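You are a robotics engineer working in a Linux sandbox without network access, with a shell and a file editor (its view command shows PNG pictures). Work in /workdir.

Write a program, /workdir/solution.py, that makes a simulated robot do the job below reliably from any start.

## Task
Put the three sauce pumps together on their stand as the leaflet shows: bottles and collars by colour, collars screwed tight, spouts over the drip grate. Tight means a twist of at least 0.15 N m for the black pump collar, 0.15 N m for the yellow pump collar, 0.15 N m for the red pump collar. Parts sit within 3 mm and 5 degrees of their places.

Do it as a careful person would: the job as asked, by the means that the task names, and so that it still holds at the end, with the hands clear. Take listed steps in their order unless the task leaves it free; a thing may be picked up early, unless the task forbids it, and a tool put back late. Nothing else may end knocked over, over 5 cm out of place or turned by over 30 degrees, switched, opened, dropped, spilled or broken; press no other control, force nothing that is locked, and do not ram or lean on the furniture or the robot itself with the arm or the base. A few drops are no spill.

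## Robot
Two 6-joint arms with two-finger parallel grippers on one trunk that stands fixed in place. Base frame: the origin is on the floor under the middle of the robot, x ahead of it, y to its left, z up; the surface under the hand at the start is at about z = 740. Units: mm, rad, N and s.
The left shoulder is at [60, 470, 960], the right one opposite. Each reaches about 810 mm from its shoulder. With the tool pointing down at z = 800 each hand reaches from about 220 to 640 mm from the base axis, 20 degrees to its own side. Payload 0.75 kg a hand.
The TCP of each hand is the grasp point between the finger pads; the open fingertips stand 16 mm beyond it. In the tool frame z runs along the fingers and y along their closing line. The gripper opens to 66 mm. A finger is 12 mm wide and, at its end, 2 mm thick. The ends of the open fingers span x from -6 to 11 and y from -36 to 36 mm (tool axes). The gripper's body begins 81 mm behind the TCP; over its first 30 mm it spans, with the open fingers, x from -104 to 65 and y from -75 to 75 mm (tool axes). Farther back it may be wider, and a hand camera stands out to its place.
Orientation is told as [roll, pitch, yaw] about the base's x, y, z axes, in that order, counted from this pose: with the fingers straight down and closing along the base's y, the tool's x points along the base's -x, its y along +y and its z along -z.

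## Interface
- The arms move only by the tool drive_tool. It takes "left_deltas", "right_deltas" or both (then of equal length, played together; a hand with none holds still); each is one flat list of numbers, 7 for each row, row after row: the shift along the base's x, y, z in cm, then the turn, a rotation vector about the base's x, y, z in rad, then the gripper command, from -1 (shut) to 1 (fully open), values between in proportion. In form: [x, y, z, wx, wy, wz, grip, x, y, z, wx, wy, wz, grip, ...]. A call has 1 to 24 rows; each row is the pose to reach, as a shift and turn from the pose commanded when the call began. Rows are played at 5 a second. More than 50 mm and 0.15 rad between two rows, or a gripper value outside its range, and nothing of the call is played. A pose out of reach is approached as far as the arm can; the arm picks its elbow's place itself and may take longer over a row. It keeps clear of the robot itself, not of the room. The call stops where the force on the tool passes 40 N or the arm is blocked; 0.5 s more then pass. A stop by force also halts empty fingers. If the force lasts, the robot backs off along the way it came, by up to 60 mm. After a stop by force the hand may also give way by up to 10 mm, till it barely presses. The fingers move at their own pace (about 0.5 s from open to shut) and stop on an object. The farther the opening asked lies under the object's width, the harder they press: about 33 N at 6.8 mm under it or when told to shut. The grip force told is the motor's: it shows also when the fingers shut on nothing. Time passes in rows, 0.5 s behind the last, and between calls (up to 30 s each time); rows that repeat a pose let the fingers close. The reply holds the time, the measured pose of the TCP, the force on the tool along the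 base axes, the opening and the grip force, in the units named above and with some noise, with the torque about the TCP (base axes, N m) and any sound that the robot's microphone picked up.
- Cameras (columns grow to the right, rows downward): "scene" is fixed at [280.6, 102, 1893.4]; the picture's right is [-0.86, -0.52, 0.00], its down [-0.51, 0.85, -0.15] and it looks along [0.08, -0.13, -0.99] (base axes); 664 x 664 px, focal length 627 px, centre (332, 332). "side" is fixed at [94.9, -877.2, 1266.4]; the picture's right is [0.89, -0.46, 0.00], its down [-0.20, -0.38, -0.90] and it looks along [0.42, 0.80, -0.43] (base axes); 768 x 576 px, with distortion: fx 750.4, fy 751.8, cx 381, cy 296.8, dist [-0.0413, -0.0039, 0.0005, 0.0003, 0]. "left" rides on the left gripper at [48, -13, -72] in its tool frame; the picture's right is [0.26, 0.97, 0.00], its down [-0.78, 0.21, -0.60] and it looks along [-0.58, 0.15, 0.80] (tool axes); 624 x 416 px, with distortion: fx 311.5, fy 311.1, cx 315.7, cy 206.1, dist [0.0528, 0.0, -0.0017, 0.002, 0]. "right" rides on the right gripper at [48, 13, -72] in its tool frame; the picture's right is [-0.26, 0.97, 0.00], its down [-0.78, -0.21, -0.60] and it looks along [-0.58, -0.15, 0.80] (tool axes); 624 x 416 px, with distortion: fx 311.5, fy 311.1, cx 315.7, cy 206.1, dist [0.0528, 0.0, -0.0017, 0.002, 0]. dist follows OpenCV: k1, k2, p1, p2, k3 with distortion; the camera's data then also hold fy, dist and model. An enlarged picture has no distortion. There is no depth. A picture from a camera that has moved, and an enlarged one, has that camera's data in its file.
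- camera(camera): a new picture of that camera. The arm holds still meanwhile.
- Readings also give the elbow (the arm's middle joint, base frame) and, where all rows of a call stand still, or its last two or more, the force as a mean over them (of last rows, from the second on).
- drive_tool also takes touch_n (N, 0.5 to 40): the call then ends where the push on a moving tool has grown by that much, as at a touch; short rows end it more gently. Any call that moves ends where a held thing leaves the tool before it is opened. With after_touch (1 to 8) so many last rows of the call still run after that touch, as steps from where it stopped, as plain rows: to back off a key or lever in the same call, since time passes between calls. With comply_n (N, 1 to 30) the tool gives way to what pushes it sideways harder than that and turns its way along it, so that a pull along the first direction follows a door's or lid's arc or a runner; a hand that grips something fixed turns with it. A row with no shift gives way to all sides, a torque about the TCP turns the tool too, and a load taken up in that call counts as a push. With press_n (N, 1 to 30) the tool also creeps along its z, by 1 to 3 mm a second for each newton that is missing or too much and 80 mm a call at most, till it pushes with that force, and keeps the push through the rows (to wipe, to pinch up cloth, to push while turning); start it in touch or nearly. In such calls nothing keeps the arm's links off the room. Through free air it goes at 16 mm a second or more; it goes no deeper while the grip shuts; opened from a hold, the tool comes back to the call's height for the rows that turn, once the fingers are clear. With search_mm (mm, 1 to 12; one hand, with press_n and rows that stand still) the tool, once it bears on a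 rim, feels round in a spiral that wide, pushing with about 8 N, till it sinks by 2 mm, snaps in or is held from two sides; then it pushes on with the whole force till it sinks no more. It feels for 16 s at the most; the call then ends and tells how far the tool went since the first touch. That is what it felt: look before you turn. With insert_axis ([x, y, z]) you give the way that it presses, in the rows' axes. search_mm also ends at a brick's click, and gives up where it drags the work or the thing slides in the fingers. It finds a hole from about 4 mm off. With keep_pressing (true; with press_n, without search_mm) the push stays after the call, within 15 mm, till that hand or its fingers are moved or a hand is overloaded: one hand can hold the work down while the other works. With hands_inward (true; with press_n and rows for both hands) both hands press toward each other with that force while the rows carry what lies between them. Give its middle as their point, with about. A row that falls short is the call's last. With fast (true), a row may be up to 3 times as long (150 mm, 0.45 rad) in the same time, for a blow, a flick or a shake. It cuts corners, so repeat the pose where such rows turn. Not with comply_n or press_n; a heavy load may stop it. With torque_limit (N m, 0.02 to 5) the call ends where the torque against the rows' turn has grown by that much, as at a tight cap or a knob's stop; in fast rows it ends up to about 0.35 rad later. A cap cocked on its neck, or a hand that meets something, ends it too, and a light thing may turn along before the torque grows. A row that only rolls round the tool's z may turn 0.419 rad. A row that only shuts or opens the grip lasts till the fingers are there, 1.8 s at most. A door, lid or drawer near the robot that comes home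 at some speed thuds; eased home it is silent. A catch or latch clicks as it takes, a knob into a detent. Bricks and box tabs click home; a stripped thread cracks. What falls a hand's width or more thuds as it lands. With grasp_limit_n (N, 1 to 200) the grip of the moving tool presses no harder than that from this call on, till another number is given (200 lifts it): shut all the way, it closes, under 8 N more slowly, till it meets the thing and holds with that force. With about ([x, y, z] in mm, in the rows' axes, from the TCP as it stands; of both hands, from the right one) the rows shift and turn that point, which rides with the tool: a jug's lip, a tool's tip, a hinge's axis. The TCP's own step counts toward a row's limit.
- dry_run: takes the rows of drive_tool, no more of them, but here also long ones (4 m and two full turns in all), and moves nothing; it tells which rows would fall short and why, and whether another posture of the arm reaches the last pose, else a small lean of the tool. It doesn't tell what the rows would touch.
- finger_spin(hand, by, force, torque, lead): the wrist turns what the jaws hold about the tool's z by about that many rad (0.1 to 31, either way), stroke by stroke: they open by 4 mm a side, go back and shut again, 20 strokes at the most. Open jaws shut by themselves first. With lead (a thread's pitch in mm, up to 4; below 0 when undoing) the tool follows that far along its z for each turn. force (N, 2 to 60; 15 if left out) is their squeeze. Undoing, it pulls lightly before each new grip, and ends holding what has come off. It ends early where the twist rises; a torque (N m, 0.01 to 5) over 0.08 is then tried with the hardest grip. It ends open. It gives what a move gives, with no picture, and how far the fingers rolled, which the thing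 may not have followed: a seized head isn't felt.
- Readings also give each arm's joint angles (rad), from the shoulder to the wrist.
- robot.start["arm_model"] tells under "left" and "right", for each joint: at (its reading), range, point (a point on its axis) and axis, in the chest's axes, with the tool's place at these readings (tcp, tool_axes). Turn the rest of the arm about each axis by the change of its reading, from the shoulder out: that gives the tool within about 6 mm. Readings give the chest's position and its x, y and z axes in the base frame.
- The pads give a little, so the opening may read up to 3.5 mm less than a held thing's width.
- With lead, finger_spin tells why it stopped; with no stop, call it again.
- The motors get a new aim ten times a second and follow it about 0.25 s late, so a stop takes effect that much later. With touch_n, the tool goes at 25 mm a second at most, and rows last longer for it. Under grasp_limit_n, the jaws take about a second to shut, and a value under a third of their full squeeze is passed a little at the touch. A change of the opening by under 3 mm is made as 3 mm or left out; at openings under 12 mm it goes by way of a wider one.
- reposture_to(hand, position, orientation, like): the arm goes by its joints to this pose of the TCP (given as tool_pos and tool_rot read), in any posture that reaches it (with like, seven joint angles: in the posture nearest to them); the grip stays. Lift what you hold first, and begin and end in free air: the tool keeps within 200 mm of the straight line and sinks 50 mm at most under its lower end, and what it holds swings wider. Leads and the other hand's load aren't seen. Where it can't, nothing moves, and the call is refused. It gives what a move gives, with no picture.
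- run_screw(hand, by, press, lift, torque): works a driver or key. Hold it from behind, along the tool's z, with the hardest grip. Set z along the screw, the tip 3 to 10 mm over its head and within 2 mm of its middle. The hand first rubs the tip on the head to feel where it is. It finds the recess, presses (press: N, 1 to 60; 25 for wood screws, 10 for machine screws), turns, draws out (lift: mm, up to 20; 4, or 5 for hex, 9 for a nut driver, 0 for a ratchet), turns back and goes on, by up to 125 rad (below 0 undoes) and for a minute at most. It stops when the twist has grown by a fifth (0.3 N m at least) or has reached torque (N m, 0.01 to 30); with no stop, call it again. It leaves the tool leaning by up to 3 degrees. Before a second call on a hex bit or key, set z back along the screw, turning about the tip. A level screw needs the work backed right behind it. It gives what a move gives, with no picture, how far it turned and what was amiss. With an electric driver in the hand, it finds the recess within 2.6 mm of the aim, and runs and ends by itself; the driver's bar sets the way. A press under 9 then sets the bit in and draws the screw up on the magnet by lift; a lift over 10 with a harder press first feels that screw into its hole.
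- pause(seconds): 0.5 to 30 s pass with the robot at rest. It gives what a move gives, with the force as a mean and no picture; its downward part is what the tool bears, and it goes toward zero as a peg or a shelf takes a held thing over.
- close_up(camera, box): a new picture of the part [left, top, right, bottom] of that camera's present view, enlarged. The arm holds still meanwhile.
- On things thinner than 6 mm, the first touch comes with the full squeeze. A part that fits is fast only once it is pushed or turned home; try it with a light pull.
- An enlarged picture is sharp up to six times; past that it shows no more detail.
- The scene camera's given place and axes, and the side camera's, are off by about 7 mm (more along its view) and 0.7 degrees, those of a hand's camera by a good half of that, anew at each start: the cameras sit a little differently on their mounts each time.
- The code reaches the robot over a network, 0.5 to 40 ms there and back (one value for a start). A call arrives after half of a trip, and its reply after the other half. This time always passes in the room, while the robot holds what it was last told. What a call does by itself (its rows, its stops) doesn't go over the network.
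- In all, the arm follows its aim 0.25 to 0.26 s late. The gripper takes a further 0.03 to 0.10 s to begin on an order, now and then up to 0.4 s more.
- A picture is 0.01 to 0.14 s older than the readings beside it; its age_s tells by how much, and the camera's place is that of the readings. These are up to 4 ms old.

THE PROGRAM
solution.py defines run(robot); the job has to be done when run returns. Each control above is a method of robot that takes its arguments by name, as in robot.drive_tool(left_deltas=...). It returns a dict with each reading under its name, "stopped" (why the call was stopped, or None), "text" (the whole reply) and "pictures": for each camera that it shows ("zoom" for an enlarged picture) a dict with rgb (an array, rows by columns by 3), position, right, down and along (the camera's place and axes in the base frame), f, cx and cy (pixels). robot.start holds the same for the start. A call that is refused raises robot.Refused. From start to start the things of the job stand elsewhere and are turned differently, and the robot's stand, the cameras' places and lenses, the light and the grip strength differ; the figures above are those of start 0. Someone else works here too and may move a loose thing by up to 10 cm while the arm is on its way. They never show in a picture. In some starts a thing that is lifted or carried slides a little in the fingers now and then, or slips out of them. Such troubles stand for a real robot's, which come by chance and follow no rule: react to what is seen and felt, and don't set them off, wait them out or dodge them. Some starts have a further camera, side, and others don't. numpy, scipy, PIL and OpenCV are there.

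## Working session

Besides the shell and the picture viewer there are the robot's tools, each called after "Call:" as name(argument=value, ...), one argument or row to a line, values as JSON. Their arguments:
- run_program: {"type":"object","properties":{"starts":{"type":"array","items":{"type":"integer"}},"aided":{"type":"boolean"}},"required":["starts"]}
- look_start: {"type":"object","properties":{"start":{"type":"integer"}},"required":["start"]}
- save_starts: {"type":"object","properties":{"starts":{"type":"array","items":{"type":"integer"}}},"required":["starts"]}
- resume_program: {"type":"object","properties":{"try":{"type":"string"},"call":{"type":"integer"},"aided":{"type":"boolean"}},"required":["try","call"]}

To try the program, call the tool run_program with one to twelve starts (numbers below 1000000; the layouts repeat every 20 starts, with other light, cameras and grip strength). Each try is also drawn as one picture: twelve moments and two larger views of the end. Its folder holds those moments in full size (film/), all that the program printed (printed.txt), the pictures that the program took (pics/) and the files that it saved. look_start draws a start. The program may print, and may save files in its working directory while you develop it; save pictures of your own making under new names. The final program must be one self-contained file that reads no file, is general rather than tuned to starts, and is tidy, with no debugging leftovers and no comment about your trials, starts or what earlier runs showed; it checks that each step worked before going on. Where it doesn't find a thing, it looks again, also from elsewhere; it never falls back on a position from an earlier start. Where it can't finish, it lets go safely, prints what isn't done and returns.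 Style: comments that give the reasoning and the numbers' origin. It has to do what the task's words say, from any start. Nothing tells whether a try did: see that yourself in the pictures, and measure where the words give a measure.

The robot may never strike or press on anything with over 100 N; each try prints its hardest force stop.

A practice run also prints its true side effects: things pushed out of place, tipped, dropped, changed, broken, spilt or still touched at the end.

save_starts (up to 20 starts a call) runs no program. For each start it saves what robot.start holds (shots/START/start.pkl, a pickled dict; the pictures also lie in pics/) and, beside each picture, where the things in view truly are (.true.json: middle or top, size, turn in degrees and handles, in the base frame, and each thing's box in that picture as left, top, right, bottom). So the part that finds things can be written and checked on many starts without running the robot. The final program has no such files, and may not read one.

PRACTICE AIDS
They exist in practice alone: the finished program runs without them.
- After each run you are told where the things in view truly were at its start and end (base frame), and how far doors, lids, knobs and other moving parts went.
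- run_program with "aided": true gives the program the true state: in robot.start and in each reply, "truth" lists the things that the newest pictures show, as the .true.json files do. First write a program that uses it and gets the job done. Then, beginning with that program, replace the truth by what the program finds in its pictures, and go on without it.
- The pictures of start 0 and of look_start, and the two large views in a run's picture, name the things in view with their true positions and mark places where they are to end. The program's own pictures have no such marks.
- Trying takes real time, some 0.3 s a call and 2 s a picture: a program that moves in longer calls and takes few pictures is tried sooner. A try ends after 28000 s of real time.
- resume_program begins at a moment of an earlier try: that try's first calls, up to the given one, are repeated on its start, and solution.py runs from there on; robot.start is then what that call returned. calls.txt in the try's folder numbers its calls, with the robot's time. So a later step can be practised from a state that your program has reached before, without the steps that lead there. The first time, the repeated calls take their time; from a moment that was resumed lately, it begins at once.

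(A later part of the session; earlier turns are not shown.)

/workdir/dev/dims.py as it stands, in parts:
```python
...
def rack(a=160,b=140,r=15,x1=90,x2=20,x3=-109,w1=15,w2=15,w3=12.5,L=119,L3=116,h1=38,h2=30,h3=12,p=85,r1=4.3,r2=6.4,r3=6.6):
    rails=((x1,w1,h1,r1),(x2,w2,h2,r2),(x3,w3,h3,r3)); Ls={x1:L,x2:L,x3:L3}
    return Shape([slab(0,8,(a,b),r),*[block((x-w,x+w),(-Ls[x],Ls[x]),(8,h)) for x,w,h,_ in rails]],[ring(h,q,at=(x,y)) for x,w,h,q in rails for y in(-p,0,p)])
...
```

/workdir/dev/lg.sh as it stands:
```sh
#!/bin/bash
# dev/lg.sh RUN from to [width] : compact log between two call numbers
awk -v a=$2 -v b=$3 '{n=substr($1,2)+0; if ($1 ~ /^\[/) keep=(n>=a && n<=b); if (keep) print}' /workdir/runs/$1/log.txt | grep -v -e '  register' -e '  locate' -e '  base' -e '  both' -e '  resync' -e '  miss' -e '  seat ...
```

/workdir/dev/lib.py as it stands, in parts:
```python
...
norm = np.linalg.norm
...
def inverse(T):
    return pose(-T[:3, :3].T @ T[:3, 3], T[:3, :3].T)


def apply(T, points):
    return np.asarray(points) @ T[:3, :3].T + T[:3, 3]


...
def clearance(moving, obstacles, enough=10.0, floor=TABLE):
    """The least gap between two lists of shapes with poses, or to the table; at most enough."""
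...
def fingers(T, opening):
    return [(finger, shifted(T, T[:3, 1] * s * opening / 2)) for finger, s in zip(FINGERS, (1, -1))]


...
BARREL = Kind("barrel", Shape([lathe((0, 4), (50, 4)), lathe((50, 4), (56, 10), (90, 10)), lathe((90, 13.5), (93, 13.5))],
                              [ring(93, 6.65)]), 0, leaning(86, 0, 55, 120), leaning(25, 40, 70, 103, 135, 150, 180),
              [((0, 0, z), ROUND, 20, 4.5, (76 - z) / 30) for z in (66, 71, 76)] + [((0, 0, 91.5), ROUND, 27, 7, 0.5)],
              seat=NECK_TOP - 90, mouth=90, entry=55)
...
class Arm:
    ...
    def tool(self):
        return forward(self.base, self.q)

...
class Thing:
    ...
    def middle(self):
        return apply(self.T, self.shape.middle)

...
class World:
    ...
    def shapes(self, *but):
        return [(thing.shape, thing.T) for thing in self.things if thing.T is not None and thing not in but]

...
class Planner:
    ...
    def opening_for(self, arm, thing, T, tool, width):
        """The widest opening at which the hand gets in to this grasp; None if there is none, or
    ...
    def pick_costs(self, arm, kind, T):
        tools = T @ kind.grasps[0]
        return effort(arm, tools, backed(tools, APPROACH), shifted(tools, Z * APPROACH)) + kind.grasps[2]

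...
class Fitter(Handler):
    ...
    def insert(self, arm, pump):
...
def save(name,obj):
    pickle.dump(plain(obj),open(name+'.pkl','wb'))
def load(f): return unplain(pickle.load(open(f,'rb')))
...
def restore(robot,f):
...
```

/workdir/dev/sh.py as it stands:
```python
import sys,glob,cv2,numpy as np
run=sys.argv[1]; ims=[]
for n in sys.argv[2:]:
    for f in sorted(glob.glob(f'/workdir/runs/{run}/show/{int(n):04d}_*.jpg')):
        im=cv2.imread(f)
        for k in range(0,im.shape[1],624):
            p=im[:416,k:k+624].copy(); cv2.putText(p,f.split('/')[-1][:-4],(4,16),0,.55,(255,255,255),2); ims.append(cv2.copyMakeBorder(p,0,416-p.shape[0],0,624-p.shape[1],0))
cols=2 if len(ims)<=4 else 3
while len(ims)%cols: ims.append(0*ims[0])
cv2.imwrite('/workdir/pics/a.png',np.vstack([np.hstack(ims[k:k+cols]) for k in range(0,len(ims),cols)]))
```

```bash
cd /workdir; cat src/c_vision.py
```

```text
# ---------------------------------------------------------------------------
# Pictures, and fitting shapes to their edges
# ---------------------------------------------------------------------------

BINS = 8  # edges are told apart by their direction, in steps of 22.5 degrees

# By brightness, green over red and blue over green, each 1 for the table. The bounds lie
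# between the values that the things show in light and in shade.
TINTS = {"yellow": lambda r, gr, bg: (bg < 0.38) & (gr > 0.62),
         "red": lambda r, gr, bg: gr < 0.47,
         "black": lambda r, gr, bg: (r < 0.42) & (gr > 0.83) & (bg > 0.75),
         "wood": lambda r, gr, bg: (gr > 0.6) & (gr < 0.87) & (bg > 0.45) & (bg < 0.83),
         "grey": lambda r, gr, bg: (r > 0.3) & (gr > 0.87) & (bg > 0.82),
         "any": lambda r, gr, bg: r > 0}


class Picture:
    """A picture without distortion, and the pose of its camera (x right, y down, z along)."""

    def __init__(self, rgb, focal, centre, T, blockers=()):
        self.rgb, self.focal, self.centre, self.T = rgb, focal, np.asarray(centre, float), T
        self.size = np.array(rgb.shape[1::-1])
        self.blockers = list(blockers)  # shapes and poses of the grippers when it was taken
        self.known = []                 # shapes and poses whose own edges are accounted for,
        self.covered = []               # and those that account for all edges within them
        self.white = None               # the table's colour as this camera shows it

    @classmethod
    def of(cls, shot, T, blockers=()):
        # The robot counts from the corner of the first pixel, the arrays from its middle.
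        return cls(np.ascontiguousarray(shot["rgb"], np.uint8), shot["f"], [shot["cx"] - 0.5, shot["cy"] - 0.5], T, blockers)

    @property
    def eye(self):
        return self.T[:3, 3]

    def pixels(self, points):
        p = (np.asarray(points) - self.eye) @ self.T[:3, :3]
        return p[..., :2] / np.maximum(p[..., 2:], 1e-3) * self.focal + self.centre

    def rays(self, pixels):
        d = (np.asarray(pixels, float) - self.centre) / self.focal
        return np.concatenate([d, np.ones_like(d[..., :1])], -1) @ self.T[:3, :3].T

    def on_plane(self, pixels, point, normal=Z):
        d = self.rays(pixels)
        return self.eye + d * ((point - self.eye) @ normal / (d @ normal))[..., None]

    def scale(self, point):
        """Pixels per mm at that point."""
        return self.focal / max((point - self.eye) @ self.T[:3, 2], 1.0)

    def inside(self, pixels, border=0):
        return np.all((pixels >= border) & (pixels <= self.size - 1 - border), -1)

    def box(self, point=None, half=None):
        """The box for an enlargement about a point. Past six times it would show nothing more."""
        if point is None:
            return [0, 0, *self.size.tolist()]
        reach = np.clip(half * self.scale(point) / self.size[1], 1 / 12, 1 / 2) * self.size
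        middle = np.clip(self.pixels(point) + 0.5, reach, self.size - reach)
        return np.r_[middle - reach, middle + reach].tolist()

    def around(self, point, half):
        """The part that shows half (mm) to all sides of a point."""
        corners = self.pixels(point + half * unit(block((-1, 0, 1), (-1, 0, 1), (-1, 0, 1))) @ self.T[:3, :3].T)
        low = np.clip(corners.min(0), 0, self.size - 16).astype(int)
        high = np.clip(corners.max(0), low + 16, self.size).astype(int)
        part = Picture(self.rgb[low[1]:high[1], low[0]:high[0]], self.focal, self.centre - low, self.T, self.blockers)
        part.known, part.covered, part.white = self.known, self.covered, self.white
        return part

    def tinted(self, tint, pixels):
        """Whether these pixels have that tint, judged by their ratios to the table's colour."""
        at = np.clip(pixels + 0.5, 0, self.size - 1).astype(int)
        r, g, b = np.moveaxis((self.soft[at[..., 1], at[..., 0]] + 4) / self.white, -1, 0)
        return TINTS[tint](r, g / r, b / g)

    def soft(self):
        return cv2.GaussianBlur(self.rgb.astype(np.float32), (0, 0), 1.0)

    def edges(self):
        """Strength (in units of the grain) and direction of the steepest change of colour.
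        The logarithm makes edges in shadow count as much as those in the light, and taking
        off the surroundings' mean leaves out soft shadows and the wood's figure."""
        level = np.log(self.soft + 25)
        gx, gy = cv2.Sobel(level, -1, 1, 0, scale=1 / 8), cv2.Sobel(level, -1, 0, 1, scale=1 / 8)
        xx, yy, xy = (cv2.transform(a * b, np.full((1, 3), 1 / 3)) for a, b in ((gx, gx), (gy, gy), (gx, gy)))
        strength = np.sqrt((xx + yy) / 2 + np.hypot((xx - yy) / 2, xy))
        grain = 1.4 * np.percentile(strength[::3, ::3], 25) + 0.001
        strength = np.maximum(strength - 0.7 * cv2.GaussianBlur(strength, (0, 0), 2.5), 0) / grain
        return strength, np.arctan2(2 * xy, xx - yy) / 2

    def nearest(self):
        """For each direction, how many quarter pixels it is to the next such edge."""
        strength, turn = self.edges
        parts = [np.int16(np.minimum(strength, 200) * 100 * f(turn)) for f in (np.cos, np.sin)]
        thin = cv2.Canny(*parts, 130, 260, L2gradient=True) > 0
        for shape, T in self.known:
            middle = apply(T, shape.middle)
            if self.inside(self.pixels(middle), -shape.radius * self.scale(middle)):
                points, normals = self.outline(shape, T, count=int(25 * shape.radius))
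                wide = 1.3 * self.scale(middle)
                u, v = np.clip(self.pixels(points)[:, None, None] + 0.5 + normals[:, None, None] * np.arange(-wide, wide, 0.7)[:, None]
                               + normals[:, None, None, ::-1] * [1, -1] * np.linspace(-wide, wide, 5)[:, None, None],
                               0, self.size - 1).astype(int).T
                along = np.abs(np.cos(turn[v, u]) * normals[:, 0] + np.sin(turn[v, u]) * normals[:, 1]) > 0.9
                thin[v[along], u[along]] = False
        cover = np.zeros(thin.shape, np.uint8)
        for shape, T in self.covered:
            for hull in shape.hulls:
                rim = cv2.convexHull(np.int32(self.pixels(apply(T, hull.points)) + 0.5))
                cv2.polylines(cv2.fillConvexPoly(cover, rim, 1), [rim], True, 1, int(2 * self.scale(T[:3, 3])) + 1)
        thin &= cover == 0
        lower = np.floor(turn * (BINS / np.pi)).astype(np.int8) % BINS
        return np.array([cv2.convertScaleAbs(cv2.distanceTransform(
            np.uint8(~(thin & ((lower == k) | (lower == (k - 1) % BINS)))), cv2.DIST_L2, 3), alpha=4) for k in range(BINS)])

    def visible(self, shape, T, others, count):
        """Those of so many edge points (base frame) that show, and the edges' normals in the picture."""
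        points, along = shape.outline(apply(inverse(T), self.eye), count)
        points, along = apply(T, points), along @ T[:3, :3].T
        seen = self.inside(self.pixels(points), 3)
        seen[seen] = ~hidden(points[seen], self.eye, [*self.blockers, *others])
        points, along = points[seen], along[seen]
        return points, unit(self.pixels(points + 0.1 * along) - self.pixels(points))[:, ::-1] * [1, -1]

    def outline(self, shape, T, others=(), count=240):
        """The same, with more points where little of the shape shows."""
        points, normals = self.visible(shape, T, others, count)
        if 0 < len(points) < 0.35 * count:
            return self.visible(shape, T, others, int(count * min(0.45 * count / len(points), 5)))
        return points, normals

    def move(self, M):
        """Correct the pose of the camera, and so of the fingers beside it."""
        self.T, self.blockers = M @ self.T, [(shape, M @ T) for shape, T in self.blockers]

    def agreement(self, shape, T, others=()):
        """The share of the visible outline that lies on edges, beyond what would by chance."""
        points, normals = self.outline(shape, T, others, 300)
        if len(points) < 50:
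            return 0.0
        scale = self.scale(apply(T, shape.middle))
        aside = np.array([0, -3.5, -2, 2, 3.5])[:, None, None] * max(scale, 2)
        at = np.clip(self.pixels(points) + aside * normals + 0.5, 0, self.size - 1).astype(int)
        near = self.nearest[direction_bins(normals), at[..., 1], at[..., 0]] / 4
        on = np.exp(-0.5 * (near / np.hypot(1.1, 0.3 * scale)) ** 2).mean(1)
        return on[0] - 0.6 * on[1:].mean()

    def evidence(self, shape, T, others=()):
        """The agreement, weighted so that of two poses the one that explains more edges wins."""
        length = len(self.visible(shape, T, others, 300)[0]) / 300 * shape.showing(apply(inverse(T), self.eye))[-1]
        return self.agreement(shape, T, others) * min(length / shape.radius / 9, 1.5) ** 0.4

    def offsets(self, pixels, normals, reach):
        """How far along each normal the most telling edge within reach lies, and how clear it is."""
        steps = np.arange(-np.ceil(reach) - 2, np.ceil(reach) + 3)
        at = (pixels[:, None] + normals[:, None] * steps[:, None]).astype(np.float32)
        sideways = (normals[:, None, ::-1] * [1.5, -1.5]).astype(np.float32)
        colours = sum(cv2.remap(self.soft, at + k * sideways, None, cv2.INTER_LINEAR, borderMode=cv2.BORDER_REPLICATE)
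                      for k in (-1, 0, 1))
        change = norm(colours[:, 2:] - colours[:, :-2], axis=-1)
        strength, turn = (cv2.remap(layer, at[:, 2:-2], None, cv2.INTER_NEAREST) for layer in self.edges)
        agree = np.abs(np.cos(turn) * normals[:, :1] + np.sin(turn) * normals[:, 1:]) > 0.88
        tops = (change[:, 1:-1] >= change[:, 2:]) & (change[:, 1:-1] > change[:, :-2]) & agree & (strength > 0.7)
        clear = tops * strength / (strength + 1.5)
        exact = steps[2:-2] + peak(change[:, :-2], change[:, 1:-1], change[:, 2:])
        best = np.arange(len(pixels)), (clear * np.exp(-2 * np.minimum((exact / reach) ** 2, 20))).argmax(1)
        return np.where(clear[best] > 0, exact[best], 0), clear[best]


def hidden(points, eye, others):
    """Which points these shapes hide from the eye, with a margin for their own uncertainty."""
    sight, behind = unit(points - eye), np.zeros(len(points), bool)
    for shape, T in others:
        near = ~behind & (norm(np.cross(sight, apply(T, shape.middle) - eye), axis=1) < shape.radius)
        if near.any():
            back = inverse(T)
            behind[near] = shape.hides(apply(back, eye), apply(back, points[near] - 2 * sight[near]), 0.5)
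    return behind


def peak(before, at, after):
    """Where a parabola through three neighbouring values has its top."""
    return 0.5 * (before - after) / np.minimum(before - 2 * at + after, -1e-9)


def told_pose(shot):
    """The camera's pose as the robot tells it."""
    u, _, vt = np.linalg.svd(np.column_stack([shot["right"], shot["down"], shot["along"]]))
    return pose(shot["position"], u @ vt)


def freedom(shift, turn, axes=np.eye(3)):
    """The spread of a pose: so many mm along, and so many rad about, each of these axes."""
    spread = np.zeros((6, 6))
    spread[:3, :3], spread[3:, 3:] = axes * shift, axes * turn
    return spread


def stepped(shape, T, step):
    """T shifted, and turned about the shape's middle."""
    middle, R = apply(T, shape.middle), rotation(step[3:])
    return pose(middle + step[:3] + R @ (T[:3, 3] - middle), R @ T[:3, :3])


def direction_bins(normals):
    return np.round(np.arctan2(normals[:, 1], normals[:, 0]) * (BINS / np.pi)).astype(int) % BINS


def search(shape, T, pictures, spread, others=()):
    """A swarm of poses about T closes in on the one whose outline lies best on the edges,
    while the distance at which an edge still counts shrinks. It is given in units of the spread."""
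    chance = np.random.default_rng(1)
    middle = apply(T, shape.middle)
    width = max(norm(spread[:3], axis=1).max(), 0.6 * shape.radius * norm(spread[3:], axis=1).max())
    swarm, lead = chance.normal(size=(700, 6)), np.zeros(6)
    swarm[0] = 0
    for generation, slack in enumerate(np.geomspace(max(width / 3, 0.8), 0.5, 9)):
        if generation % 3 == 0:
            best = stepped(shape, T, spread @ lead)
            views = [(picture, *picture.outline(shape, best, others, 110)) for picture in pictures]
            unturn = T @ inverse(best)
        steps = swarm @ spread.T
        turns = Rotation.from_rotvec(steps[:, 3:]).as_matrix()
        total, counted = 0, 1e-9
        for picture, points, normals in views:
            moved = (apply(unturn, points) - middle) @ turns.transpose(0, 2, 1) + (middle + steps[:, None, :3])
            at = np.clip(picture.pixels(moved) + 0.5, 0, picture.size - 1).astype(int)
            worth = np.exp(-0.5 * (np.arange(256) / 4 / min(np.hypot(slack * picture.scale(middle), 0.8), 25)) ** 2)
            total = total + worth[picture.nearest[direction_bins(normals), at[..., 1], at[..., 0]]].sum(1)
            counted += len(points)
        leaders = swarm[np.argsort(0.004 * (swarm**2).sum(1) - total / counted)[:30]]
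        lead = leaders[0]
        a, b, c = leaders[np.int_(30 * chance.random((3, 260)) ** 1.5)]
        swarm = np.vstack([leaders, a + 0.6 * (b - c) * chance.random((260, 1))
                           + chance.normal(size=(260, 6)) * chance.random((260, 1)) * 2 * slack / width])
    return lead


def polish(shape, origin, pictures, spread, others=(), reaches=(1.5, 1.0, 0.7, 0.5, 0.4), doubt=0.0, lead=np.zeros(6)):
    """Least squares on the edges' exact places. Each picture may be off sideways by about doubt
    (mm), and is moved to agree."""
    T, x = stepped(shape, origin, spread @ lead), np.r_[lead, np.zeros(2 * len(pictures))]
    for reach in reaches:
        middle = apply(T, shape.middle)
        normal, right = np.eye(len(x)), -x
        for k, picture in enumerate(pictures):
            points, normals = picture.outline(shape, T, others, 400)
            if len(points) < 12:
                continue
            scale = picture.scale(middle)
            pixels, window = picture.pixels(points), np.hypot(reach * scale, 1.5)
            offsets, clear = picture.offsets(pixels, normals, window)
            slope = np.column_stack([((picture.pixels(points + 0.01 * d) - pixels) * normals).sum(1) for d in np.eye(3)]) * 100
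            J = np.zeros((len(points), len(x)))
            J[:, :6] = np.hstack([slope, np.cross(points - middle, slope)]) @ spread
            J[:, 6 + 2 * k:8 + 2 * k] = -doubt * slope @ picture.T[:3, :2]
            close = 1 / (1 + (2 * offsets / window) ** 2) ** 2
            # Neighbouring points err together: a picture counts as 30 independent ones,
            # each good to a third of a pixel and to the shape's own blur.
            weight = clear * close * (30 / 400) / (0.33**2 + (shape.blur * scale) ** 2)
            normal, right = normal + J.T @ (J * weight[:, None]), right + J.T @ (weight * offsets)
        step = np.linalg.solve(normal, right)
        x = x + step
        T = stepped(shape, origin, spread @ x[:6])
        for picture, off in zip(pictures, step[6:].reshape(-1, 2)):
            picture.move(pose(picture.T[:3, :2] @ off * doubt))
    return T


def fit(shape, T, pictures, spread, others=(), doubt=0.0):
    """The pose near T in which the shape best fits the pictures."""
    reach = shape.radius + 2 * norm(spread[:3], axis=1).max() + 8
    pictures = [picture.around(apply(T, shape.middle), reach) for picture in pictures]
    return polish(shape, T, pictures, spread, others, doubt=doubt, lead=search(shape, T, pictures, spread, others))


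def from_above(pictures, low, high, scale):
    """What pictures from one eye show of a rectangle of the table, as one picture looking
    straight down, in which a flat thing has the same size everywhere."""
    eye, size = pictures[0].eye, np.int_(np.subtract(high, low)[::-1] * scale)
    view = Picture(np.zeros((size[1], size[0], 3), np.uint8), scale * (eye[2] - TABLE), scale * (high - eye[:2])[::-1],
                   pose(eye, frame(-Z, -Y)), pictures[0].blockers)
    for picture in pictures:
        corners = np.float32([[0, 0], [1, 0], [1, 1], [0, 1]]) * picture.size * 0.2 + picture.size * 0.4
        H = cv2.getPerspectiveTransform(np.float32(corners), np.float32(view.pixels(eye + picture.rays(corners))))
        shrink = picture.scale(np.r_[np.add(low, high) / 2, TABLE]) / scale
        source = cv2.GaussianBlur(picture.rgb, (0, 0), 0.4 * shrink) if shrink > 1.5 else picture.rgb
        covered = cv2.warpPerspective(np.ones(source.shape[:2], np.uint8), H, size, flags=cv2.INTER_NEAREST) > 0
        view.rgb[covered] = cv2.warpPerspective(source, H, size, flags=cv2.INTER_CUBIC, borderMode=cv2.BORDER_REPLICATE)[covered]
    colours = view.rgb[::5, ::5].reshape(-1, 3)
    view.white = np.median(colours[colours[:, 2] >= np.percentile(colours[colours[:, 0] > 0, 2], 65)], 0) + 4.0
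    return view


def resting(kind, up, at, step, all_round=False):
    """The kind's poses on the table with its middle at a place, turned in steps of this angle
    (all round, or until they look the same again)."""
    R = frame(up, Y if abs(unit(up)[1]) < 0.9 else X).T
    middle = np.r_[at, TABLE - ((kind.shape.corners - kind.shape.middle) @ R[2]).min()]
    period = 2 * np.pi / (kind.symmetry or 1e9) if abs(R[2, 2]) > 0.999 and not all_round else 2 * np.pi
    return [pose(middle - rz(yaw) @ R @ kind.shape.middle, rz(yaw) @ R)
            for yaw in np.linspace(0, period, 1 + int(period / step), endpoint=False)]


def spot(view, kind, tint, rests, at, half, count):
    """For each rest, the likeliest poses of a kind within half (mm) of a place in a view from
    above, with their scores: its outline is slid over the edges in steps of 2 mm."""
    centre = np.r_[at, TABLE]
    scale = view.scale(centre)
    cells, spare = int(half / 2), int(kind.shape.radius * 0.65) + 6
    grid = np.arange(-cells - spare, cells + spare + 1) * 2.0
    part = view.around(centre, grid[-1])
    u, v = np.clip(np.int_(part.pixels(centre)[:, None] + grid * scale + 0.5), 0, part.size[:, None] - 1)
    worth = np.uint8(250 * np.exp(-0.5 * (np.arange(256) / 4 / scale / 1.6) ** 2))
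    # In a tangle of edges anything fits, so part of what fits by chance is taken off.
    maps = [np.int16(m) - 0.6 * cv2.GaussianBlur(m, (0, 0), 3.5) for m in worth[part.nearest[:, v[:, None], u]]]
    off_colour = ~part.tinted(tint, np.stack(np.meshgrid(u, v), -1))
    if off_colour.mean() > 0.999:
        return []
    windows = np.lib.stride_tricks.sliding_window_view(np.int16([*maps, off_colour]), (2 * cells + 1,) * 2, (1, 2))
    origin, found = view.pixels(centre), []

    def cells_of(pixels):
        return np.clip(np.round((pixels - origin) / scale / 2).astype(int) + spare, 0, 2 * spare).T[::-1]

    for rest in rests:
        poses = resting(kind, rest, at, 4.5 / kind.shape.radius)
        best, which = np.full(windows.shape[-2:], -1.0), np.zeros(windows.shape[-2:], int)
        for k, T in enumerate(poses):
            points, along = kind.shape.outline(apply(inverse(T), view.eye), 64 if kind.shape.radius < 100 else 110)
            pixels, ahead = view.pixels(apply(T, [points, points + 0.1 * along]))
            bins = direction_bins((ahead - pixels)[:, ::-1] * [1, -1])
            score = windows[(bins, *cells_of(pixels))].sum(0, dtype=np.int16) / (250 * len(points))
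            if tint != "any":
                score -= 0.5 * windows[(BINS, *cells_of(view.pixels(apply(T, kind.shape.core))))].mean(0)
            which[score > best], best = k, np.maximum(best, score)
        rows, columns = np.nonzero(best == cv2.dilate(best, np.ones((7, 7))))
        for k in np.argsort(-best[rows, columns])[:count]:
            T = poses[which[rows[k], columns[k]]]
            middle = apply(T, kind.shape.middle)
            moved = view.on_plane(view.pixels(middle) + 2 * scale * (np.array([columns[k], rows[k]]) - cells), middle)
            found.append((best[rows[k], columns[k]], shifted(T, moved - middle)))
    return found
```

```bash
cd /workdir; cat > dev/off.py <<'E'
import sys,glob; sys.path.insert(0,'/workdir/dev')
from lib import *
import lib
lib.note=lambda *a:None
def state(run,call):
    fs=sorted(glob.glob(f'/workdir/runs/{run}/state/*.pkl')); f=[f for f in fs if int(os.path.basename(f)[:4])<=call][-1]
    job,e=restore(None,f); job.truth=pickle.load(open(f,'rb'))['truth']; return job,e
def topview(job,extra=(),name='/workdir/pics/a.png',lo=(150,-650),hi=(900,700),s=1.0):
    im=np.full((int((hi[0]-lo[0])*s),int((hi[1]-lo[1])*s),3),255,np.uint8)
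    for k,(sh,T) in enumerate([*job.world.shapes(),*extra]):
        for h in sh.hulls:
            p=apply(T,h.points); px=np.int32(np.c_[hi[1]-p[:,1],hi[0]-p[:,0]]*s)
            cv2.polylines(im,[cv2.convexHull(px)],True,(0,0,0) if k<len(job.world.shapes()) else (0,0,255))
    cv2.imwrite(name,im)
E
cat > dev/p4.py <<'E'
from off import *
for run,call in (('048_start21',423),('048_start24',751)):
    job,e=state(run,call); w=job.world; P=job.planner
    part=[p for p in w.parts if p.kind is BARREL and not p.fitted][0]
    print(run,part.middle,part.T[:3,2],[ (t.name,t.middle.round()) for t in w.things if t.T is not None and t is not part and norm(t.middle-part.middle)<110])
    print('in rack frame',apply(inverse(w.rack.T),[part.T[:3,3],apply(part.T,Z*93)]))
    for arm in job.arms.values():
        c=P.pick_costs(arm,BARREL,part.T); ok=np.flatnonzero(np.isfinite(c)); g,wd,_=BARREL.grasps
        good=[i for i in ok[np.argsort(c[ok])][:400] if P.opening_for(arm,part,part.T,part.T@g[i],wd[i])]
        print(arm.hand,len(c),len(ok),len(good),c[good[:3]], [ (part.T@g[i])[:3,2] for i in good[:3]])
        if len(ok):
            i=ok[np.argmin(c[ok])]; tool=part.T@g[i]; print(' best',c[i],tool[:3,3],tool[:3,2],[(t.name,round(clearance(fingers(tool,wd[i]),[(t.shape,t.T)],5,0),1)) for t in w.things if t.T is not None and t is not part and norm(t.middle-part.middle)<250],clearance(fingers(tool,wd[i]),[],5))
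E
python3 dev/p4.py; python3 dev/sh.py 048_start21 426; cp pics/a.png pics/b.png; python3 dev/sh.py 048_start24 754; python3 -c "
import cv2,numpy as np
cv2.imwrite('/workdir/pics/a.png',np.hstack([cv2.imread('/workdir/pics/b.png')[:,:624],cv2.imread('/workdir/pics/a.png')[:,:624]]))"
```

```text
048_start21 [ 611.43 -266.85  758.55] [-0.31  0.95  0.07] []
in rack frame [[156.11  19.79  15.37]
 [123.34 106.61  21.56]]
left 3672 0 0 [] []
right 3672 184 0 [] []
 best 0.5890613836663507 [ 600.12 -238.25  771.92] [ 0.15  0.11 -0.98] [('rack', np.float64(-2.1)), ('head', 5), ('spring', 5), ('spring', 5), ('spring', 5)] 5
048_start24 [ 681.86 -153.46  753.18] [0.43 0.9  0.05] []
in rack frame [[155.51  38.22  10.75]
 [196.66 121.49  15.53]]
left 3672 0 0 [] []
right 3672 0 0 [] []
```

View /workdir/pics/a.png

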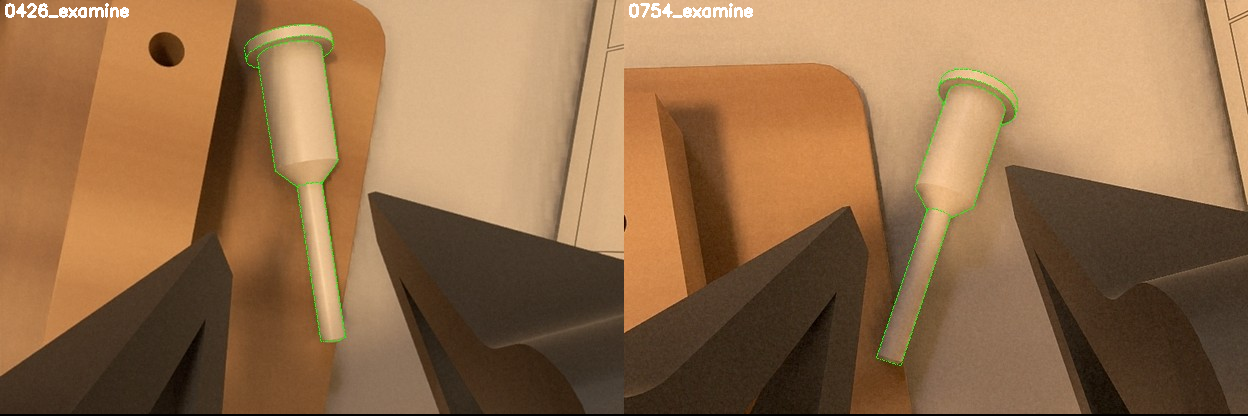

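```bash
cd /workdir; dev/lg.sh 048_start24 341 420 330 | sed -e 's/TRUE.*), (\[/T ([/' | cut -c1-300; grep -e register -e locate runs/048_start24/log.txt | awk '{n=substr($1,2)+0; if(n>=355&&n<=385)print}' | cut -c1-130
```

```text
[341] check yellow bottle 0.64 [ 0.19 -0.07 -1.03 0.27 0.24 0.14] T ([-0.5, 30.0, 57.0], 180.0, 0)]
[341] CHECKPOINT bottle-yellow 341
[341] plans [('left', 0.12)]
[344] examine red bottle 1 [0.5 0.52 0.51 0.51 0.53 0.52 0.53] [ 0.73 -0.19 -2.63 -2.03 2.55 -178.29]
[344] take red bottle left cost 0.11 tool [644.11 469.85 825.08] [ 0.12 -0.07 -0.99] grasp [-0.23 0. 78.2 ] 66.0
[346] examine red bottle 1 [0.5 0.46] [ 1.08 -0.67 0.44 -1.38 -1.51 0.29]
[352] width 53.8 of 55.0
[355] observer 3.36195217092873
[355] CHECKPOINT above 355
[360] sight red bottle to seat [ 1.78 -0.3 -46.77 -1.27 0.01 0.07] T ([88.5, 29.5, 103.0], 269.0, 0)]
[363] sight red bottle to seat [ 2.47 -1.6 -40.48 -0.5 0.13 0.02] T ([87.5, 27.5, 98.0], 270.0, 0)]
[378] down 13.0 [(-2.5, 1.6, 12.5, 2), (0.0, 1.7, 9.9, 1), (-0.3, 0.4, 5.7, 0), (0.9, -1.1, 5.0, 0), (-0.3, 0.2, 3.1, 0), (-0.0, -0.0, 1.6, 0), (-1.1, -0.1, -0.9, 0), (0.1, 0.2, -2.1, 1), (1.3, 0.1, -4.2, 0), (1.5, 0.0, -6.2, 1), (1.2, -0.1, -7.7, 1), (1.3, 0.1, -8.4, 2), (1.2, 0.1, -9.9, 2), (1.3, 
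[380] sight red bottle to seat [ 0.03 -0.89 -12.93 -0.03 0.22 -0.32] T ([85.5, 28.5, 71.0], 270.0, 1)]
[380] depth 15.1 wanted 28.0
[383] sight red bottle to seat [ 4.59 1.14 -48.42 0.41 0.28 0.43] T ([90.5, 29.4, 107.0], 269.0, 1)]
[388] sight red bottle to seat [ 1.08 -0.89 -40.72 0.21 0.27 -0.16] T ([86.5, 28.5, 99.0], 270.0, 1)]
[403] down 11.5 [(-1.1, 0.9, 12.7, 1), (-1.0, 1.1, 9.2, 0), (-0.9, 1.2, 6.2, -1), (0.2, -0.0, 4.2, 0), (1.4, -1.2, 3.2, 0), (0.3, 0.4, 0.8, 1), (0.3, 0.1, -0.5, 1), (0.4, -0.4, -2.4, 2), (0.5, -0.2, -2.5, 3), (1.4, -0.3, -5.4, 2), (1.1, -0.4, -7.0, 1), (1.2, -0.2, -8.3, 2), (1.3, -0.3, -9.8, 2), (1.
[405] sight red bottle to seat [ -0.19 -0.58 -11.37 -0.01 0.27 -0. ] T ([85.5, 28.5, 70.0], 269.0, 1)]
[405] depth 16.6 wanted 28.0
[408] sight red bottle to seat [ 2.49 1.42 -48.81 0.47 0.69 0.41] T ([88.5, 29.5, 107.0], 269.0, 1)]
[414] sight red bottle to seat [ 1.44 -1.3 -38.87 -0.05 -0.01 -0.05] T ([86.5, 27.5, 97.0], 269.0, 1)]
[355 t518 c68]   register left stand 0.57 [ 0.8  -0.4  -0.39] [-0.14 -0.01 -0.01]
[356 t518 c68]   register left stand 0.62 [-0.16 -0.1  -0.2 ] [ 0.   -0.    0.03]
[360 t534 c69]   register right stand 0.77 [ 0.4  -1.78 -0.76] [ 0.1  -0.43  0.08]
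[360 t534 c69]   locate red bottle [0.63 0.43] [0.85 0.09 0.26 1.2  0.18 0.35]
[362 t535 c69]   register left stand 0.61 [ 0.11 -0.18 -0.06] [-0.03 -0.05 -0.03]
[363 t535 c69]   register right stand 0.77 [ 0.13 -0.01 -0.08] [ 0.   -0.02 -0.01]
[363 t535 c70]   locate red bottle [0.59 0.62] [ 0.26  0.09  0.56 -0.42 -0.22  0.16]
[379 t546 c70]   register left stand 0.53 [0.05 0.11 0.19] [-0.04 -0.03  0.  ]
[380 t546 c70]   register right stand 0.77 [ 0.32 -0.4   0.1 ] [ 0.   -0.02 -0.02]
[380 t546 c70]   locate red bottle [0.58 0.52] [-0.05  0.25 -0.07  0.19  0.03 -0.13]
[382 t548 c70]   register left stand 0.64 [ 0.04 -0.06 -0.41] [-0.03 -0.05  0.08]
[383 t548 c70]   register right stand 0.76 [-0.06  0.35 -0.07] [-0.01 -0.03  0.01]
[383 t548 c70]   locate red bottle [0.61 0.56] [-0.1  -0.5  -0.   -0.36 -0.05 -0.06]
```

```bash
cd /workdir; dev/lg.sh 048_start26 70 200 230 | sed -e 's/TRUE.*), (\[/T ([/' | grep -v -e CHECKP -e observer | cut -c1-150|head -40; dev/lg.sh 048_start26 230 680 330 | sed -e 's/TRUE.*), (\[/T ([/' | grep -v -e survey | cut -c1-220 | sed -n '1,14p;45,70p'
```

```text
[73] survey stand:0.66 rack:0.56 board:0.63 gutter:0.52 grate:0.86 black bottle:0.46 yellow bottle:0.54 red bottle:0.5 black collar:0.67 yellow collar
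[73] stand at [399.3 45.99 740.02] 0.27951126173156093 553.7023328782226
[73] plans [('left', 0.19)]
[75] examine gutter 1 [0.45 0.48 0.48] [ 1.95 -2.09 0.87 0.13 -2.46 0.05]
[75] take gutter left cost 0.32 tool [417.68 297.08 774.17] [ 0.07 0.17 -0.98] grasp [-4.14 0. 24.96] 56
[78] examine gutter 1 [0.49 0.43] [ 1.49 1.52 -1.33 -0.05 3.13 -0.33]
[86] width 34.9 of 36
[93] sight gutter to seat [ -0.6 2.11 -25.5 -0.54 -1.3 0.2 ] TRUE [([-0.1, -44.9, 41.0], -180.0, 1)]
[96] sight gutter to seat [ 1.15 -2.71 -18.1 -0.78 -0.09 -0.07] TRUE [([0.1, -40.8, 33.0], -180.0, 0)]
[103] hook [ -0.33 -0.51 -10.56 -0.06 0.11 0.03]
[111] slid [ 1.12 0.54 -1.71 -0.21 2.96 -0.08] 35.8
[117] check gutter 0.5 [ 1.05 -0.48 2.99 -1.53 -0.63 -0.25] TRUE [([-0.7, -42.4, 14.0], -180.0, 0)]
[117] TROUBLE fit_part the gutter is not down in its place ['fit_part', 'advance', 'insert', 'put_in', 'check']
[132] survey stand:0.66 rack:0.56 board:0.63 gutter:0.0 grate:0.86 black bottle:0.46 yellow bottle:0.54 red bottle:0.5 black collar:0.67 yellow collar
[132] plans [('left', 0.97)]
[135] examine gutter 1 [0.51 0.48] [-1.59 -0.49 -2.87 1.54 0.63 -0.16]
[135] plans [('left', 0.21)]
[137] examine grate 1 [0.67 0.61 0.6 ] [ 2.62 -2.01 0.08 -0.23 1.04 0.05]
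[137] take grate left cost 0.15 tool [352.01 302.25 772.06] [ 0.01 0.17 -0.98] grasp [-3.88 0. 23.49] 28
[139] examine grate 1 [0.58 0.49] [ 2.43 0.32 -0.37 0.02 -0. -0.32]
[145] width 9.0 of 8
[152] sight grate to seat [ 2.77 0.78 -22.4 -1.1 -1.44 -0.99] TRUE [([-2.2, -44.1, 51.0], -179.0, 1)]
[155] sight grate to seat [ 1. -2.91 -17.13 -0.84 -0.44 0.02] TRUE [([0.1, -39.6, 46.0], -180.0, 1)]
[160] hook [ 0.37 0.6 -13.69 0.1 -0.13 -0.02]
[167] slid [ 1.3 1.65 -3.63 -0.98 3.31 -0.11] 9.6
[172] check grate 0.55 [-2.19 0.79 -0.44 -0.79 -0.09 0.02] TRUE [([-2.4, -40.9, 27.0], -180.0, 0)]
[172] plans [('left', 0.02)]
[174] examine black bottle 1 [0.49 0.44 0.44 0.39 0.44 0.42 0.39] [ 6.24 -0.7 0.37 0.17 -0.02 -0.88]
[174] take black bottle left cost 0.02 tool [575.92 289.96 826.31] [ 0. 0. -1.] grasp [ 2. 0. 78.] 66.0
[177] examine black bottle 1 [0.54 0.48] [-3.04 -2.5 -2.83 -0.09 0.06 -0.11]
[184] width 53.8 of 55.0
[192] sight black bottle to seat [ -1.69 0.95 -49.14 -1.22 1.31 -1.41] TRUE [([-85.0, 26.5, 108.0], -179.0, 0)]
[196] sight black bottle to seat [ 3.74 -4.04 -36.18 0.04 -1.26 0.22] TRUE [([-86.0, 34.0, 94.0], -180.0, 2)]
[230] down 15.2 [(-1.0, 0.5, 12.2, 0), (0.4, 0.4, 9.4, 1), (0.5, -0.1, 7.0, 2), (0.6, -0.4, 5.4, 1), (0.2, 0.0, 3.7, 1), (-0.2, 0.9, 1.5, 0), (-0.1, 0.8, -0.5, 2), (0.1, -1.1, -2.1, 3), (-0.0, -1.4, -5.1, 1), (0.5, -1.2,
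[232] sight black bottle to seat [ 0.39 -0. -14.7 0.56 0.11 -0.65] TRUE [([-86.1, 29.9, 73.0], -180.0, 1)]
[232] depth 13.3 wanted 28.0
[235] sight black bottle to seat [ 0.65 -2.74 -46.24 0.21 -0.18 -0.28] TRUE [([-84.3, 32.5, 105.0], -180.0, 1)]
[240] sight black bottle to seat [ -0.02 -0.12 -38.68 -0.11 0. 0.15] TRUE [([-84.9, 30.6, 96.0], -180.0, 1)]
[254] down 15.4 [(0.0, 0.1, 10.7, 0), (0.6, -1.3, 9.5, 1), (-0.1, -0.4, 5.8, 0), (-0.3, -0.2, 4.7, 0), (-0.2, -0.1, 4.2, 0), (-0.1, 0.7, 0.5, 0), (0.2, 0.4, -0.8, 0), (0.8, -0.7, -1.8, 0), (1.0, -1.1, -3.3, 0), (1.3, -0.
[256] sight black bottle to seat [ 0.42 -0.06 -14.76 0.55 0.16 -0.75] TRUE [([-85.8, 30.9, 73.0], -180.0, 1)]
[256] depth 13.2 wanted 28.0
[259] sight black bottle to seat [ -0.22 -1.59 -46.96 0.2 -0.14 -0.35] TRUE [([-84.6, 31.5, 105.0], -180.0, 1)]
[264] sight black bottle to seat [ 0.14 -0.46 -39.82 0.09 -0.06 0.25] TRUE [([-84.9, 30.6, 98.0], -180.0, 1)]
[272] down 27.2 [(-0.2, 0.5, 11.8, 0), (0.2, -0.5, 9.7, 1), (0.5, -0.7, 7.7, 1), (-0.4, 0.2, 4.9, 2), (0.1, 0.5, 3.9, 2), (0.6, 0.4, 2.7, 2), (0.3, 1.1, -0.1, 1), (-0.1, 1.0, -0.7, 2), (0.1, 0.5, -0.8, 4)]
[274] sight black bottle to seat [ 0.78 -2.44 -26.74 -0.13 -0.12 -0.68] TRUE [([-85.5, 31.8, 85.0], -180.0, 1)]
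[274] depth 1.3 wanted 28.0
[277] sight black bottle to seat [ 2.02 -2.62 -47.59 -0.47 -0.07 0.07] TRUE [([-86.2, 33.0, 106.0], -180.0, 0)]
 ~~~~~~~~~~~^^^^^^^^^^^^^^
 File "solution.py", line 2062, in insert
 self.put_in(arm, lookers, pump, seat, foot)
 ~~~~~~~~~~~^^^^^^^^^^^^^^^^^^^^^^^^^^^^^^^^
 File "solution.py", line 2074, in put_in
 self.sight(arm, lookers, hosts, seat, 3 if attempt == 0 else 2)
 ~~~~~~~~~~^^^^^^^^^^^^^^^^^^^^^^^^^^^^^^^^^^^^^^^^^^^^^^^^^^^^^
 File "solution.py", line 2019, in sight
 fits.append(self.locate(part, lambda: arm.carried, lookers, hosts, mouth, (mouth + middle) / 2, half,
 ~~~~~~~~~~~^^^^^^^^^^^^^^^^^^^^^^^^^^^^^^^^^^^^^^^^^^^^^^^^^^^^^^^^^^^^^^^^^^^^^^^^^^^^^^
 shift, min(shift / part.shape.radius, tilt)))
 ^^^^^^^^^^^^^^^^^^^^^^^^^^^^^^^^^^^^^^^^^^^^
 File "solution.py", line 1995, in locate
 self.planner.travel(looker, q)
 ~~~~~~~~~~~~~~~~~~~^^^^^^^^^^^
 File "solution.py", line 1643, in travel
 arm.follow(corners)
 ~~~~~~~~~~^^^^^^^^^
 File "solution.py", line 938, in follow
 self.drive(self.commands(path[1:]), opening, **options)
 ~~~~~~~~~~^^^^^^^^^^^^^^^^^^^^^^^^^^^^^^^^^^^^^^^^^^^^^
 File "solution.py", line 910, in drive
 reply = self.robot.drive_tool(**{self.hand + "_deltas": self.rows(part)}, **options)
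 File "solution.py", line 2431, in call
 r=f(**kw)
```

```bash
cd /workdir; n=$(grep -n "TROUBLE fit_part the black bottle" runs/048_start26/log.txt | head -1 | cut -d: -f2 | cut -d' ' -f1 | tr -d '['); echo $n; dev/lg.sh 048_start26 $n 680 170 | grep '^\[' | grep -v survey | sed 's/TRUE.*//' | head -24; grep -A3 -e "^#$((n+18)) " runs/048_start26/trace.txt | cut -c1-200; grep -n "reach\|short\|leant\|blocked\|slid" runs/048_start2*/trace.txt | cut -c10-260 | head -30
```

```text
373
[373] TROUBLE fit_part the black bottle does not go in ['fit_part', 'advance', 'insert', 'put_in']
[393] observer 3.470190288222392
[393] CHECKPOINT above 393
[397] TROUBLE fit_part row 1 steps farther than a row can; nothing moved Traceback (most recent call last):
[435] plans [('left', 0.02)]
[437] examine black bottle 1 [0.54 0.45 0.45] [ 7.4 -7.61 -1.68 0.07 0.13 0.71]
[437] take black bottle left cost 0.01 tool [401.08 555.31 817.1 ] [ 0. -0. -1.] grasp [ 0. 2. 78.] 66.0
[439] examine black bottle 1 [0.58 0.5 ] [-1.9 3.14 -1.08 0.05 -0.13 -0.91]
[446] width 53.8 of 55.0
[449] observer 3.475446688161193
[449] CHECKPOINT above 449
[454] TROUBLE fit_part row 1 steps farther than a row can; nothing moved Traceback (most recent call last):
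[475] observer 3.4784919869526276
[475] CHECKPOINT above 475
[480] TROUBLE fit_part row 1 steps farther than a row can; nothing moved Traceback (most recent call last):
[517] plans [('left', 0.02)]
[519] examine black bottle 1 [0.51 0.44 0.43] [ 7.45 -7.53 -1.17 0. 0.33 0.38]
[519] take black bottle left cost 0.02 tool [398.56 555.09 817.42] [ 0. -0. -1.] grasp [ 0. 2. 78.] 66.0
[521] examine black bottle 1 [0.57 0.51] [-2.58 3.47 -1.09 -0.01 -0.04 -0.71]
[528] width 53.8 of 55.0
[531] observer 3.477837815871444
[531] CHECKPOINT above 531
[536] TROUBLE fit_part row 1 steps farther than a row can; nothing moved Traceback (most recent call last):
[557] observer 3.474902692397741
#391 t414.5 drive_tool {'left_deltas': 24} l:[376.5, 153.3, 891.0] F[-10.4, 9.7, -0.5] w53.8  []
#392 t415.8 drive_tool {'left_deltas': 4} l:[305.3, 73.8, 861.0] F[-8.0, 12.5, 0.5] w53.8  []
#393 t415.8 close_up {'camera': 'left'}   
#394 t415.8 close_up {'camera': 'left'}   
start20/trace.txt:152:#152 t246.2 drive_tool {'right_deltas': 18} r:[119.9, -106.2, 1057.5] F[3.3, -11.1, -2.8] w20.6  ["right hand out of reach, approached as far as the arm can: row 13 (row 13: the arm would meet the robot's body; short by 4.0 mm an
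start20/trace.txt:157:#157 t249.3 drive_tool {'right_deltas': 6} r:[114.7, -96.0, 1027.4] F[4.3, -10.8, -0.7] w20.6  ["right hand out of reach, approached as far as the arm can: row 2 (row 2: the arm would meet the robot's body; short by 3.0 mm and 0.
start20/trace.txt:175:#175 t267.3 drive_tool {'right_deltas': 6} r:[111.4, -89.1, 1009.0] F[5.0, -9.4, -0.3] w20.6  ["right hand out of reach, approached as far as the arm can: row 2 (row 2: the arm would meet the robot's body; short by 7.0 mm and 0.0
start20/trace.txt:193:#193 t286.8 drive_tool {'right_deltas': 17} r:[110.8, -88.5, 1006.1] F[0.9, 0.7, 3.6] w20.6  ["right hand out of reach, approached as far as the arm can: row 2 (row 2: the arm would meet the robot's body; short by 7.0 mm and 0.08
start20/trace.txt:198:#198 t289.5 drive_tool {'right_deltas': 17} r:[110.4, -88.7, 1002.8] F[4.0, -11.5, 0.3] w20.6  ["right hand out of reach, approached as far as the arm can: row 1 (row 1: the arm would meet the robot's body; short by 4.0 mm and 0.
start20/trace.txt:217:#217 t307.3 drive_tool {'right_deltas': 17} r:[109.3, -87.1, 999.0] F[3.7, -11.1, 0.6] w20.6  ["right hand out of reach, approached as far as the arm can: row 2 (row 2: the arm would meet the robot's body; short by 8.0 mm and 0.0
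start20/trace.txt:237:#237 t336.7 drive_tool {'right_deltas': 17} r:[178.7, -18.6, 917.2] F[-1.2, 2.8, 3.1] w20.6  ["right hand out of reach, approached as far as the arm can: row 13 (row 13: the arm would meet the robot's body; short by 8.0 mm and 0.
start20/trace.txt:246:#246 t343.3 drive_tool {'right_deltas': 6} r:[177.5, -14.1, 914.8] F[-2.3, -7.0, 9.0] w20.6  ["right hand out of reach, approached as far as the arm can: row 2 (row 2: the arm would meet the robot's body; short by 7.0 mm and 0.05
start20/trace.txt:257:#257 t350.8 drive_tool {'right_deltas': 6} r:[176.4, -11.0, 913.0] F[-2.6, -8.5, 8.6] w20.6  ["right hand out of reach, approached as far as the arm can: row 2 (row 2: the arm would meet the robot's body; short by 7.0 mm and 0.07
start20/trace.txt:262:#262 t354.2 drive_tool {'right_deltas': 6} r:[176.2, -10.6, 912.9] F[0.3, -6.9, 7.6] w20.6  ["right hand out of reach, approached as far as the arm can: row 2 (row 2: the arm would meet the robot's body; short by 9.0 mm and 0.07 
start20/trace.txt:270:#270 t359.8 drive_tool {'right_deltas': 6} r:[176.1, -9.9, 912.8] F[-0.1, -0.6, 7.4] w20.6  ["right hand out of reach, approached as far as the arm can: row 2 (row 2: the arm would meet the robot's body; short by 8.0 mm and 0.07 
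start20/trace.txt:282:#282 t368.5 drive_tool {'right_deltas': 6} r:[174.4, -6.7, 911.8] F[-3.9, -2.9, 8.9] w20.6  ["right hand out of reach, approached as far as the arm can: row 2 (row 2: the arm would meet the robot's body; short by 7.0 mm and 0.052
start20/trace.txt:287:#287 t371.8 drive_tool {'right_deltas': 5} r:[174.2, -6.6, 911.8] F[1.1, -0.9, 3.3] w20.6 stopped in row 2 (right hand): the arm was blocked (hand on the robot's body); the commanded pose is now the measured one ["right hand out 
start20/trace.txt:314:#314 t414.0 drive_tool {'right_deltas': 5} r:[192.5, -6.6, 901.6] F[-0.3, 1.6, 4.3] w20.6  ["right hand out of reach, approached as far as the arm can: row 4 (row 4: the arm would meet the robot's body; short by 7.0 mm and 0.017 
start20/trace.txt:368:#368 t468.6 drive_tool {'right_deltas': 6} r:[208.5, -52.4, 904.2] F[-5.3, 12.7, 3.6] w20.6  ["right hand out of reach, approached as far as the arm can: row 3 (row 3: the arm would meet the robot's body; short by 11.0 mm and 0.0
start20/trace.txt:397:#397 t526.0 drive_tool {'right_deltas': 13} r:[211.2, -133.7, 909.2] F[1.2, 1.6, 4.8] w20.6  ["right hand out of reach, approached as far as the arm can: row 12 (row 12: the arm would meet the robot's body; short by 19.0 mm and 0
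start20/trace.txt:416:#417 t565.8 drive_tool {'right_deltas': 13} r:[212.0, -134.8, 908.3] F[-1.1, -2.5, 5.8] w20.6  ["right hand out of reach, approached as far as the arm can: row 12 (row 12: the arm would meet the robot's body; short by 17.0 mm and
start20/trace.txt:428:#429 t600.7 drive_tool {'right_deltas': 19} r:[212.5, -135.6, 910.5] F[3.3, 4.1, 6.6] w20.6  ["right hand out of reach, approached as far as the arm can: row 18 (row 18: the arm would meet the robot's body; short by 20.0 mm and 0
start20/trace.txt:452:#453 t644.9 drive_tool {'right_deltas': 13} r:[212.3, -136.3, 907.8] F[-0.1, -1.7, 5.7] w20.6  ["right hand out of reach, approached as far as the arm can: row 12 (row 12: the arm would meet the robot's body; short by 16.0 mm and
start20/trace.txt:469:#471 t684.0 drive_tool {'right_deltas': 13} r:[212.3, -136.5, 909.0] F[-0.9, 4.7, 6.9] w20.6  ["right hand out of reach, approached as far as the arm can: row 12 (row 12: the arm would meet the robot's body; short by 18.0 mm and 
start20/trace.txt:490:#492 t725.2 drive_tool {'right_deltas': 13} r:[211.1, -134.5, 909.2] F[-2.2, 0.9, 4.0] w20.6  ["right hand out of reach, approached as far as the arm can: row 12 (row 12: the arm would meet the robot's body; short by 17.0 mm and 
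start20/trace.txt:512:#514 t766.9 drive_tool {'right_deltas': 13} r:[212.9, -136.1, 908.8] F[1.7, 1.6, 5.6] w20.6  ["right hand out of reach, approached as far as the arm can: row 12 (row 12: the arm would meet the robot's body; short by 16.0 mm and 0
start20/trace.txt:530:#532 t807.2 drive_tool {'right_deltas': 13} r:[212.3, -135.9, 909.3] F[0.4, 0.7, 4.3] w20.6  ["right hand out of reach, approached as far as the arm can: row 12 (row 12: the arm would meet the robot's body; short by 17.0 mm and 0
start20/trace.txt:550:#552 t847.2 drive_tool {'right_deltas': 13} r:[212.4, -137.0, 908.4] F[0.7, 1.7, 6.2] w20.6  ["right hand out of reach, approached as far as the arm can: row 12 (row 12: the arm would meet the robot's body; short by 17.0 mm and 0
start20/trace.txt:571:#573 t887.8 drive_tool {'right_deltas': 13} r:[213.5, -135.6, 909.4] F[2.1, 0.5, 4.8] w20.6  ["right hand out of reach, approached as far as the arm can: row 12 (row 12: the arm would meet the robot's body; short by 17.0 mm and 0
start20/trace.txt:589:#591 t927.2 drive_tool {'right_deltas': 13} r:[211.6, -134.5, 910.3] F[-1.0, 4.0, 5.8] w20.6  ["right hand out of reach, approached as far as the arm can: row 12 (row 12: the arm would meet the robot's body; short by 18.0 mm and 
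start20/trace.txt:604:#606 t964.0 drive_tool {'right_deltas': 13} r:[211.3, -134.6, 907.6] F[-2.0, 0.3, 5.2] w20.6  ["right hand out of reach, approached as far as the arm can: row 12 (row 12: the arm would meet the robot's body; short by 17.0 mm and 
start20/trace.txt:627:#630 t1007.0 drive_tool {'right_deltas': 13} r:[212.1, -135.8, 908.9] F[1.9, 4.6, 6.3] w20.6  ["right hand out of reach, approached as far as the arm can: row 12 (row 12: the arm would meet the robot's body; short by 19.0 mm and 
start21/trace.txt:176:#176 t254.8 drive_tool {'right_deltas': 8} r:[84.0, 94.5, 884.2] F[6.5, -16.4, 3.5] w65.9  ["right hand out of reach, approached as far as the arm can: row 8 (row 8: the arm would meet the robot's body; short by 10.0 mm and 0.017
start21/trace.txt:239:#240 t331.9 drive_tool {'right_deltas': 5} r:[244.4, -40.6, 901.6] F[1.0, 0.1, 4.2] w65.9  ["right hand out of reach, approached as far as the arm can: row 5 (row 5: the arm would meet the robot's body; short by 3.0 mm and 0.0 ra
```

```bash
cd /workdir; grep -h -e "^#39[56] " runs/048_start26/trace.txt | cut -c1-420; grep -h "out of reach" runs/048_start2*/trace.txt | sed 's/.*(row [0-9]*: //' | cut -d';' -f1 | sort | uniq -c; grep -h "leant\|slid\|thud\|crack\|click" runs/048_start2*/trace.txt | sed 's/.*\[\(.*\)\]$/\1/' | cut -c1-100 | sed 's/[0-9]\+/N/g' | sort | uniq -c; python3 -c "
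from PIL import Image
a=Image.open('start0/pics/000_scene.png').resize((996,996)); a.crop((400,0,996,996)).save('pics/a.png')"
```

```text
#395 t422.1 drive_tool {'right_deltas': 24} r:[367.6, -563.7, 976.3] F[1.5, 0.7, 5.4] w65.9  []
#396 t427.5 drive_tool {'right_deltas': 24} r:[239.4, -112.8, 903.0] F[0.0, 4.4, 4.0] w65.9  ["right hand out of reach, approached as far as the arm can: row 24 (row 24: the arm would meet the robot's body; short by 16.0 mm and 0.07 rad)"]
     44 the arm would meet the robot's body
```

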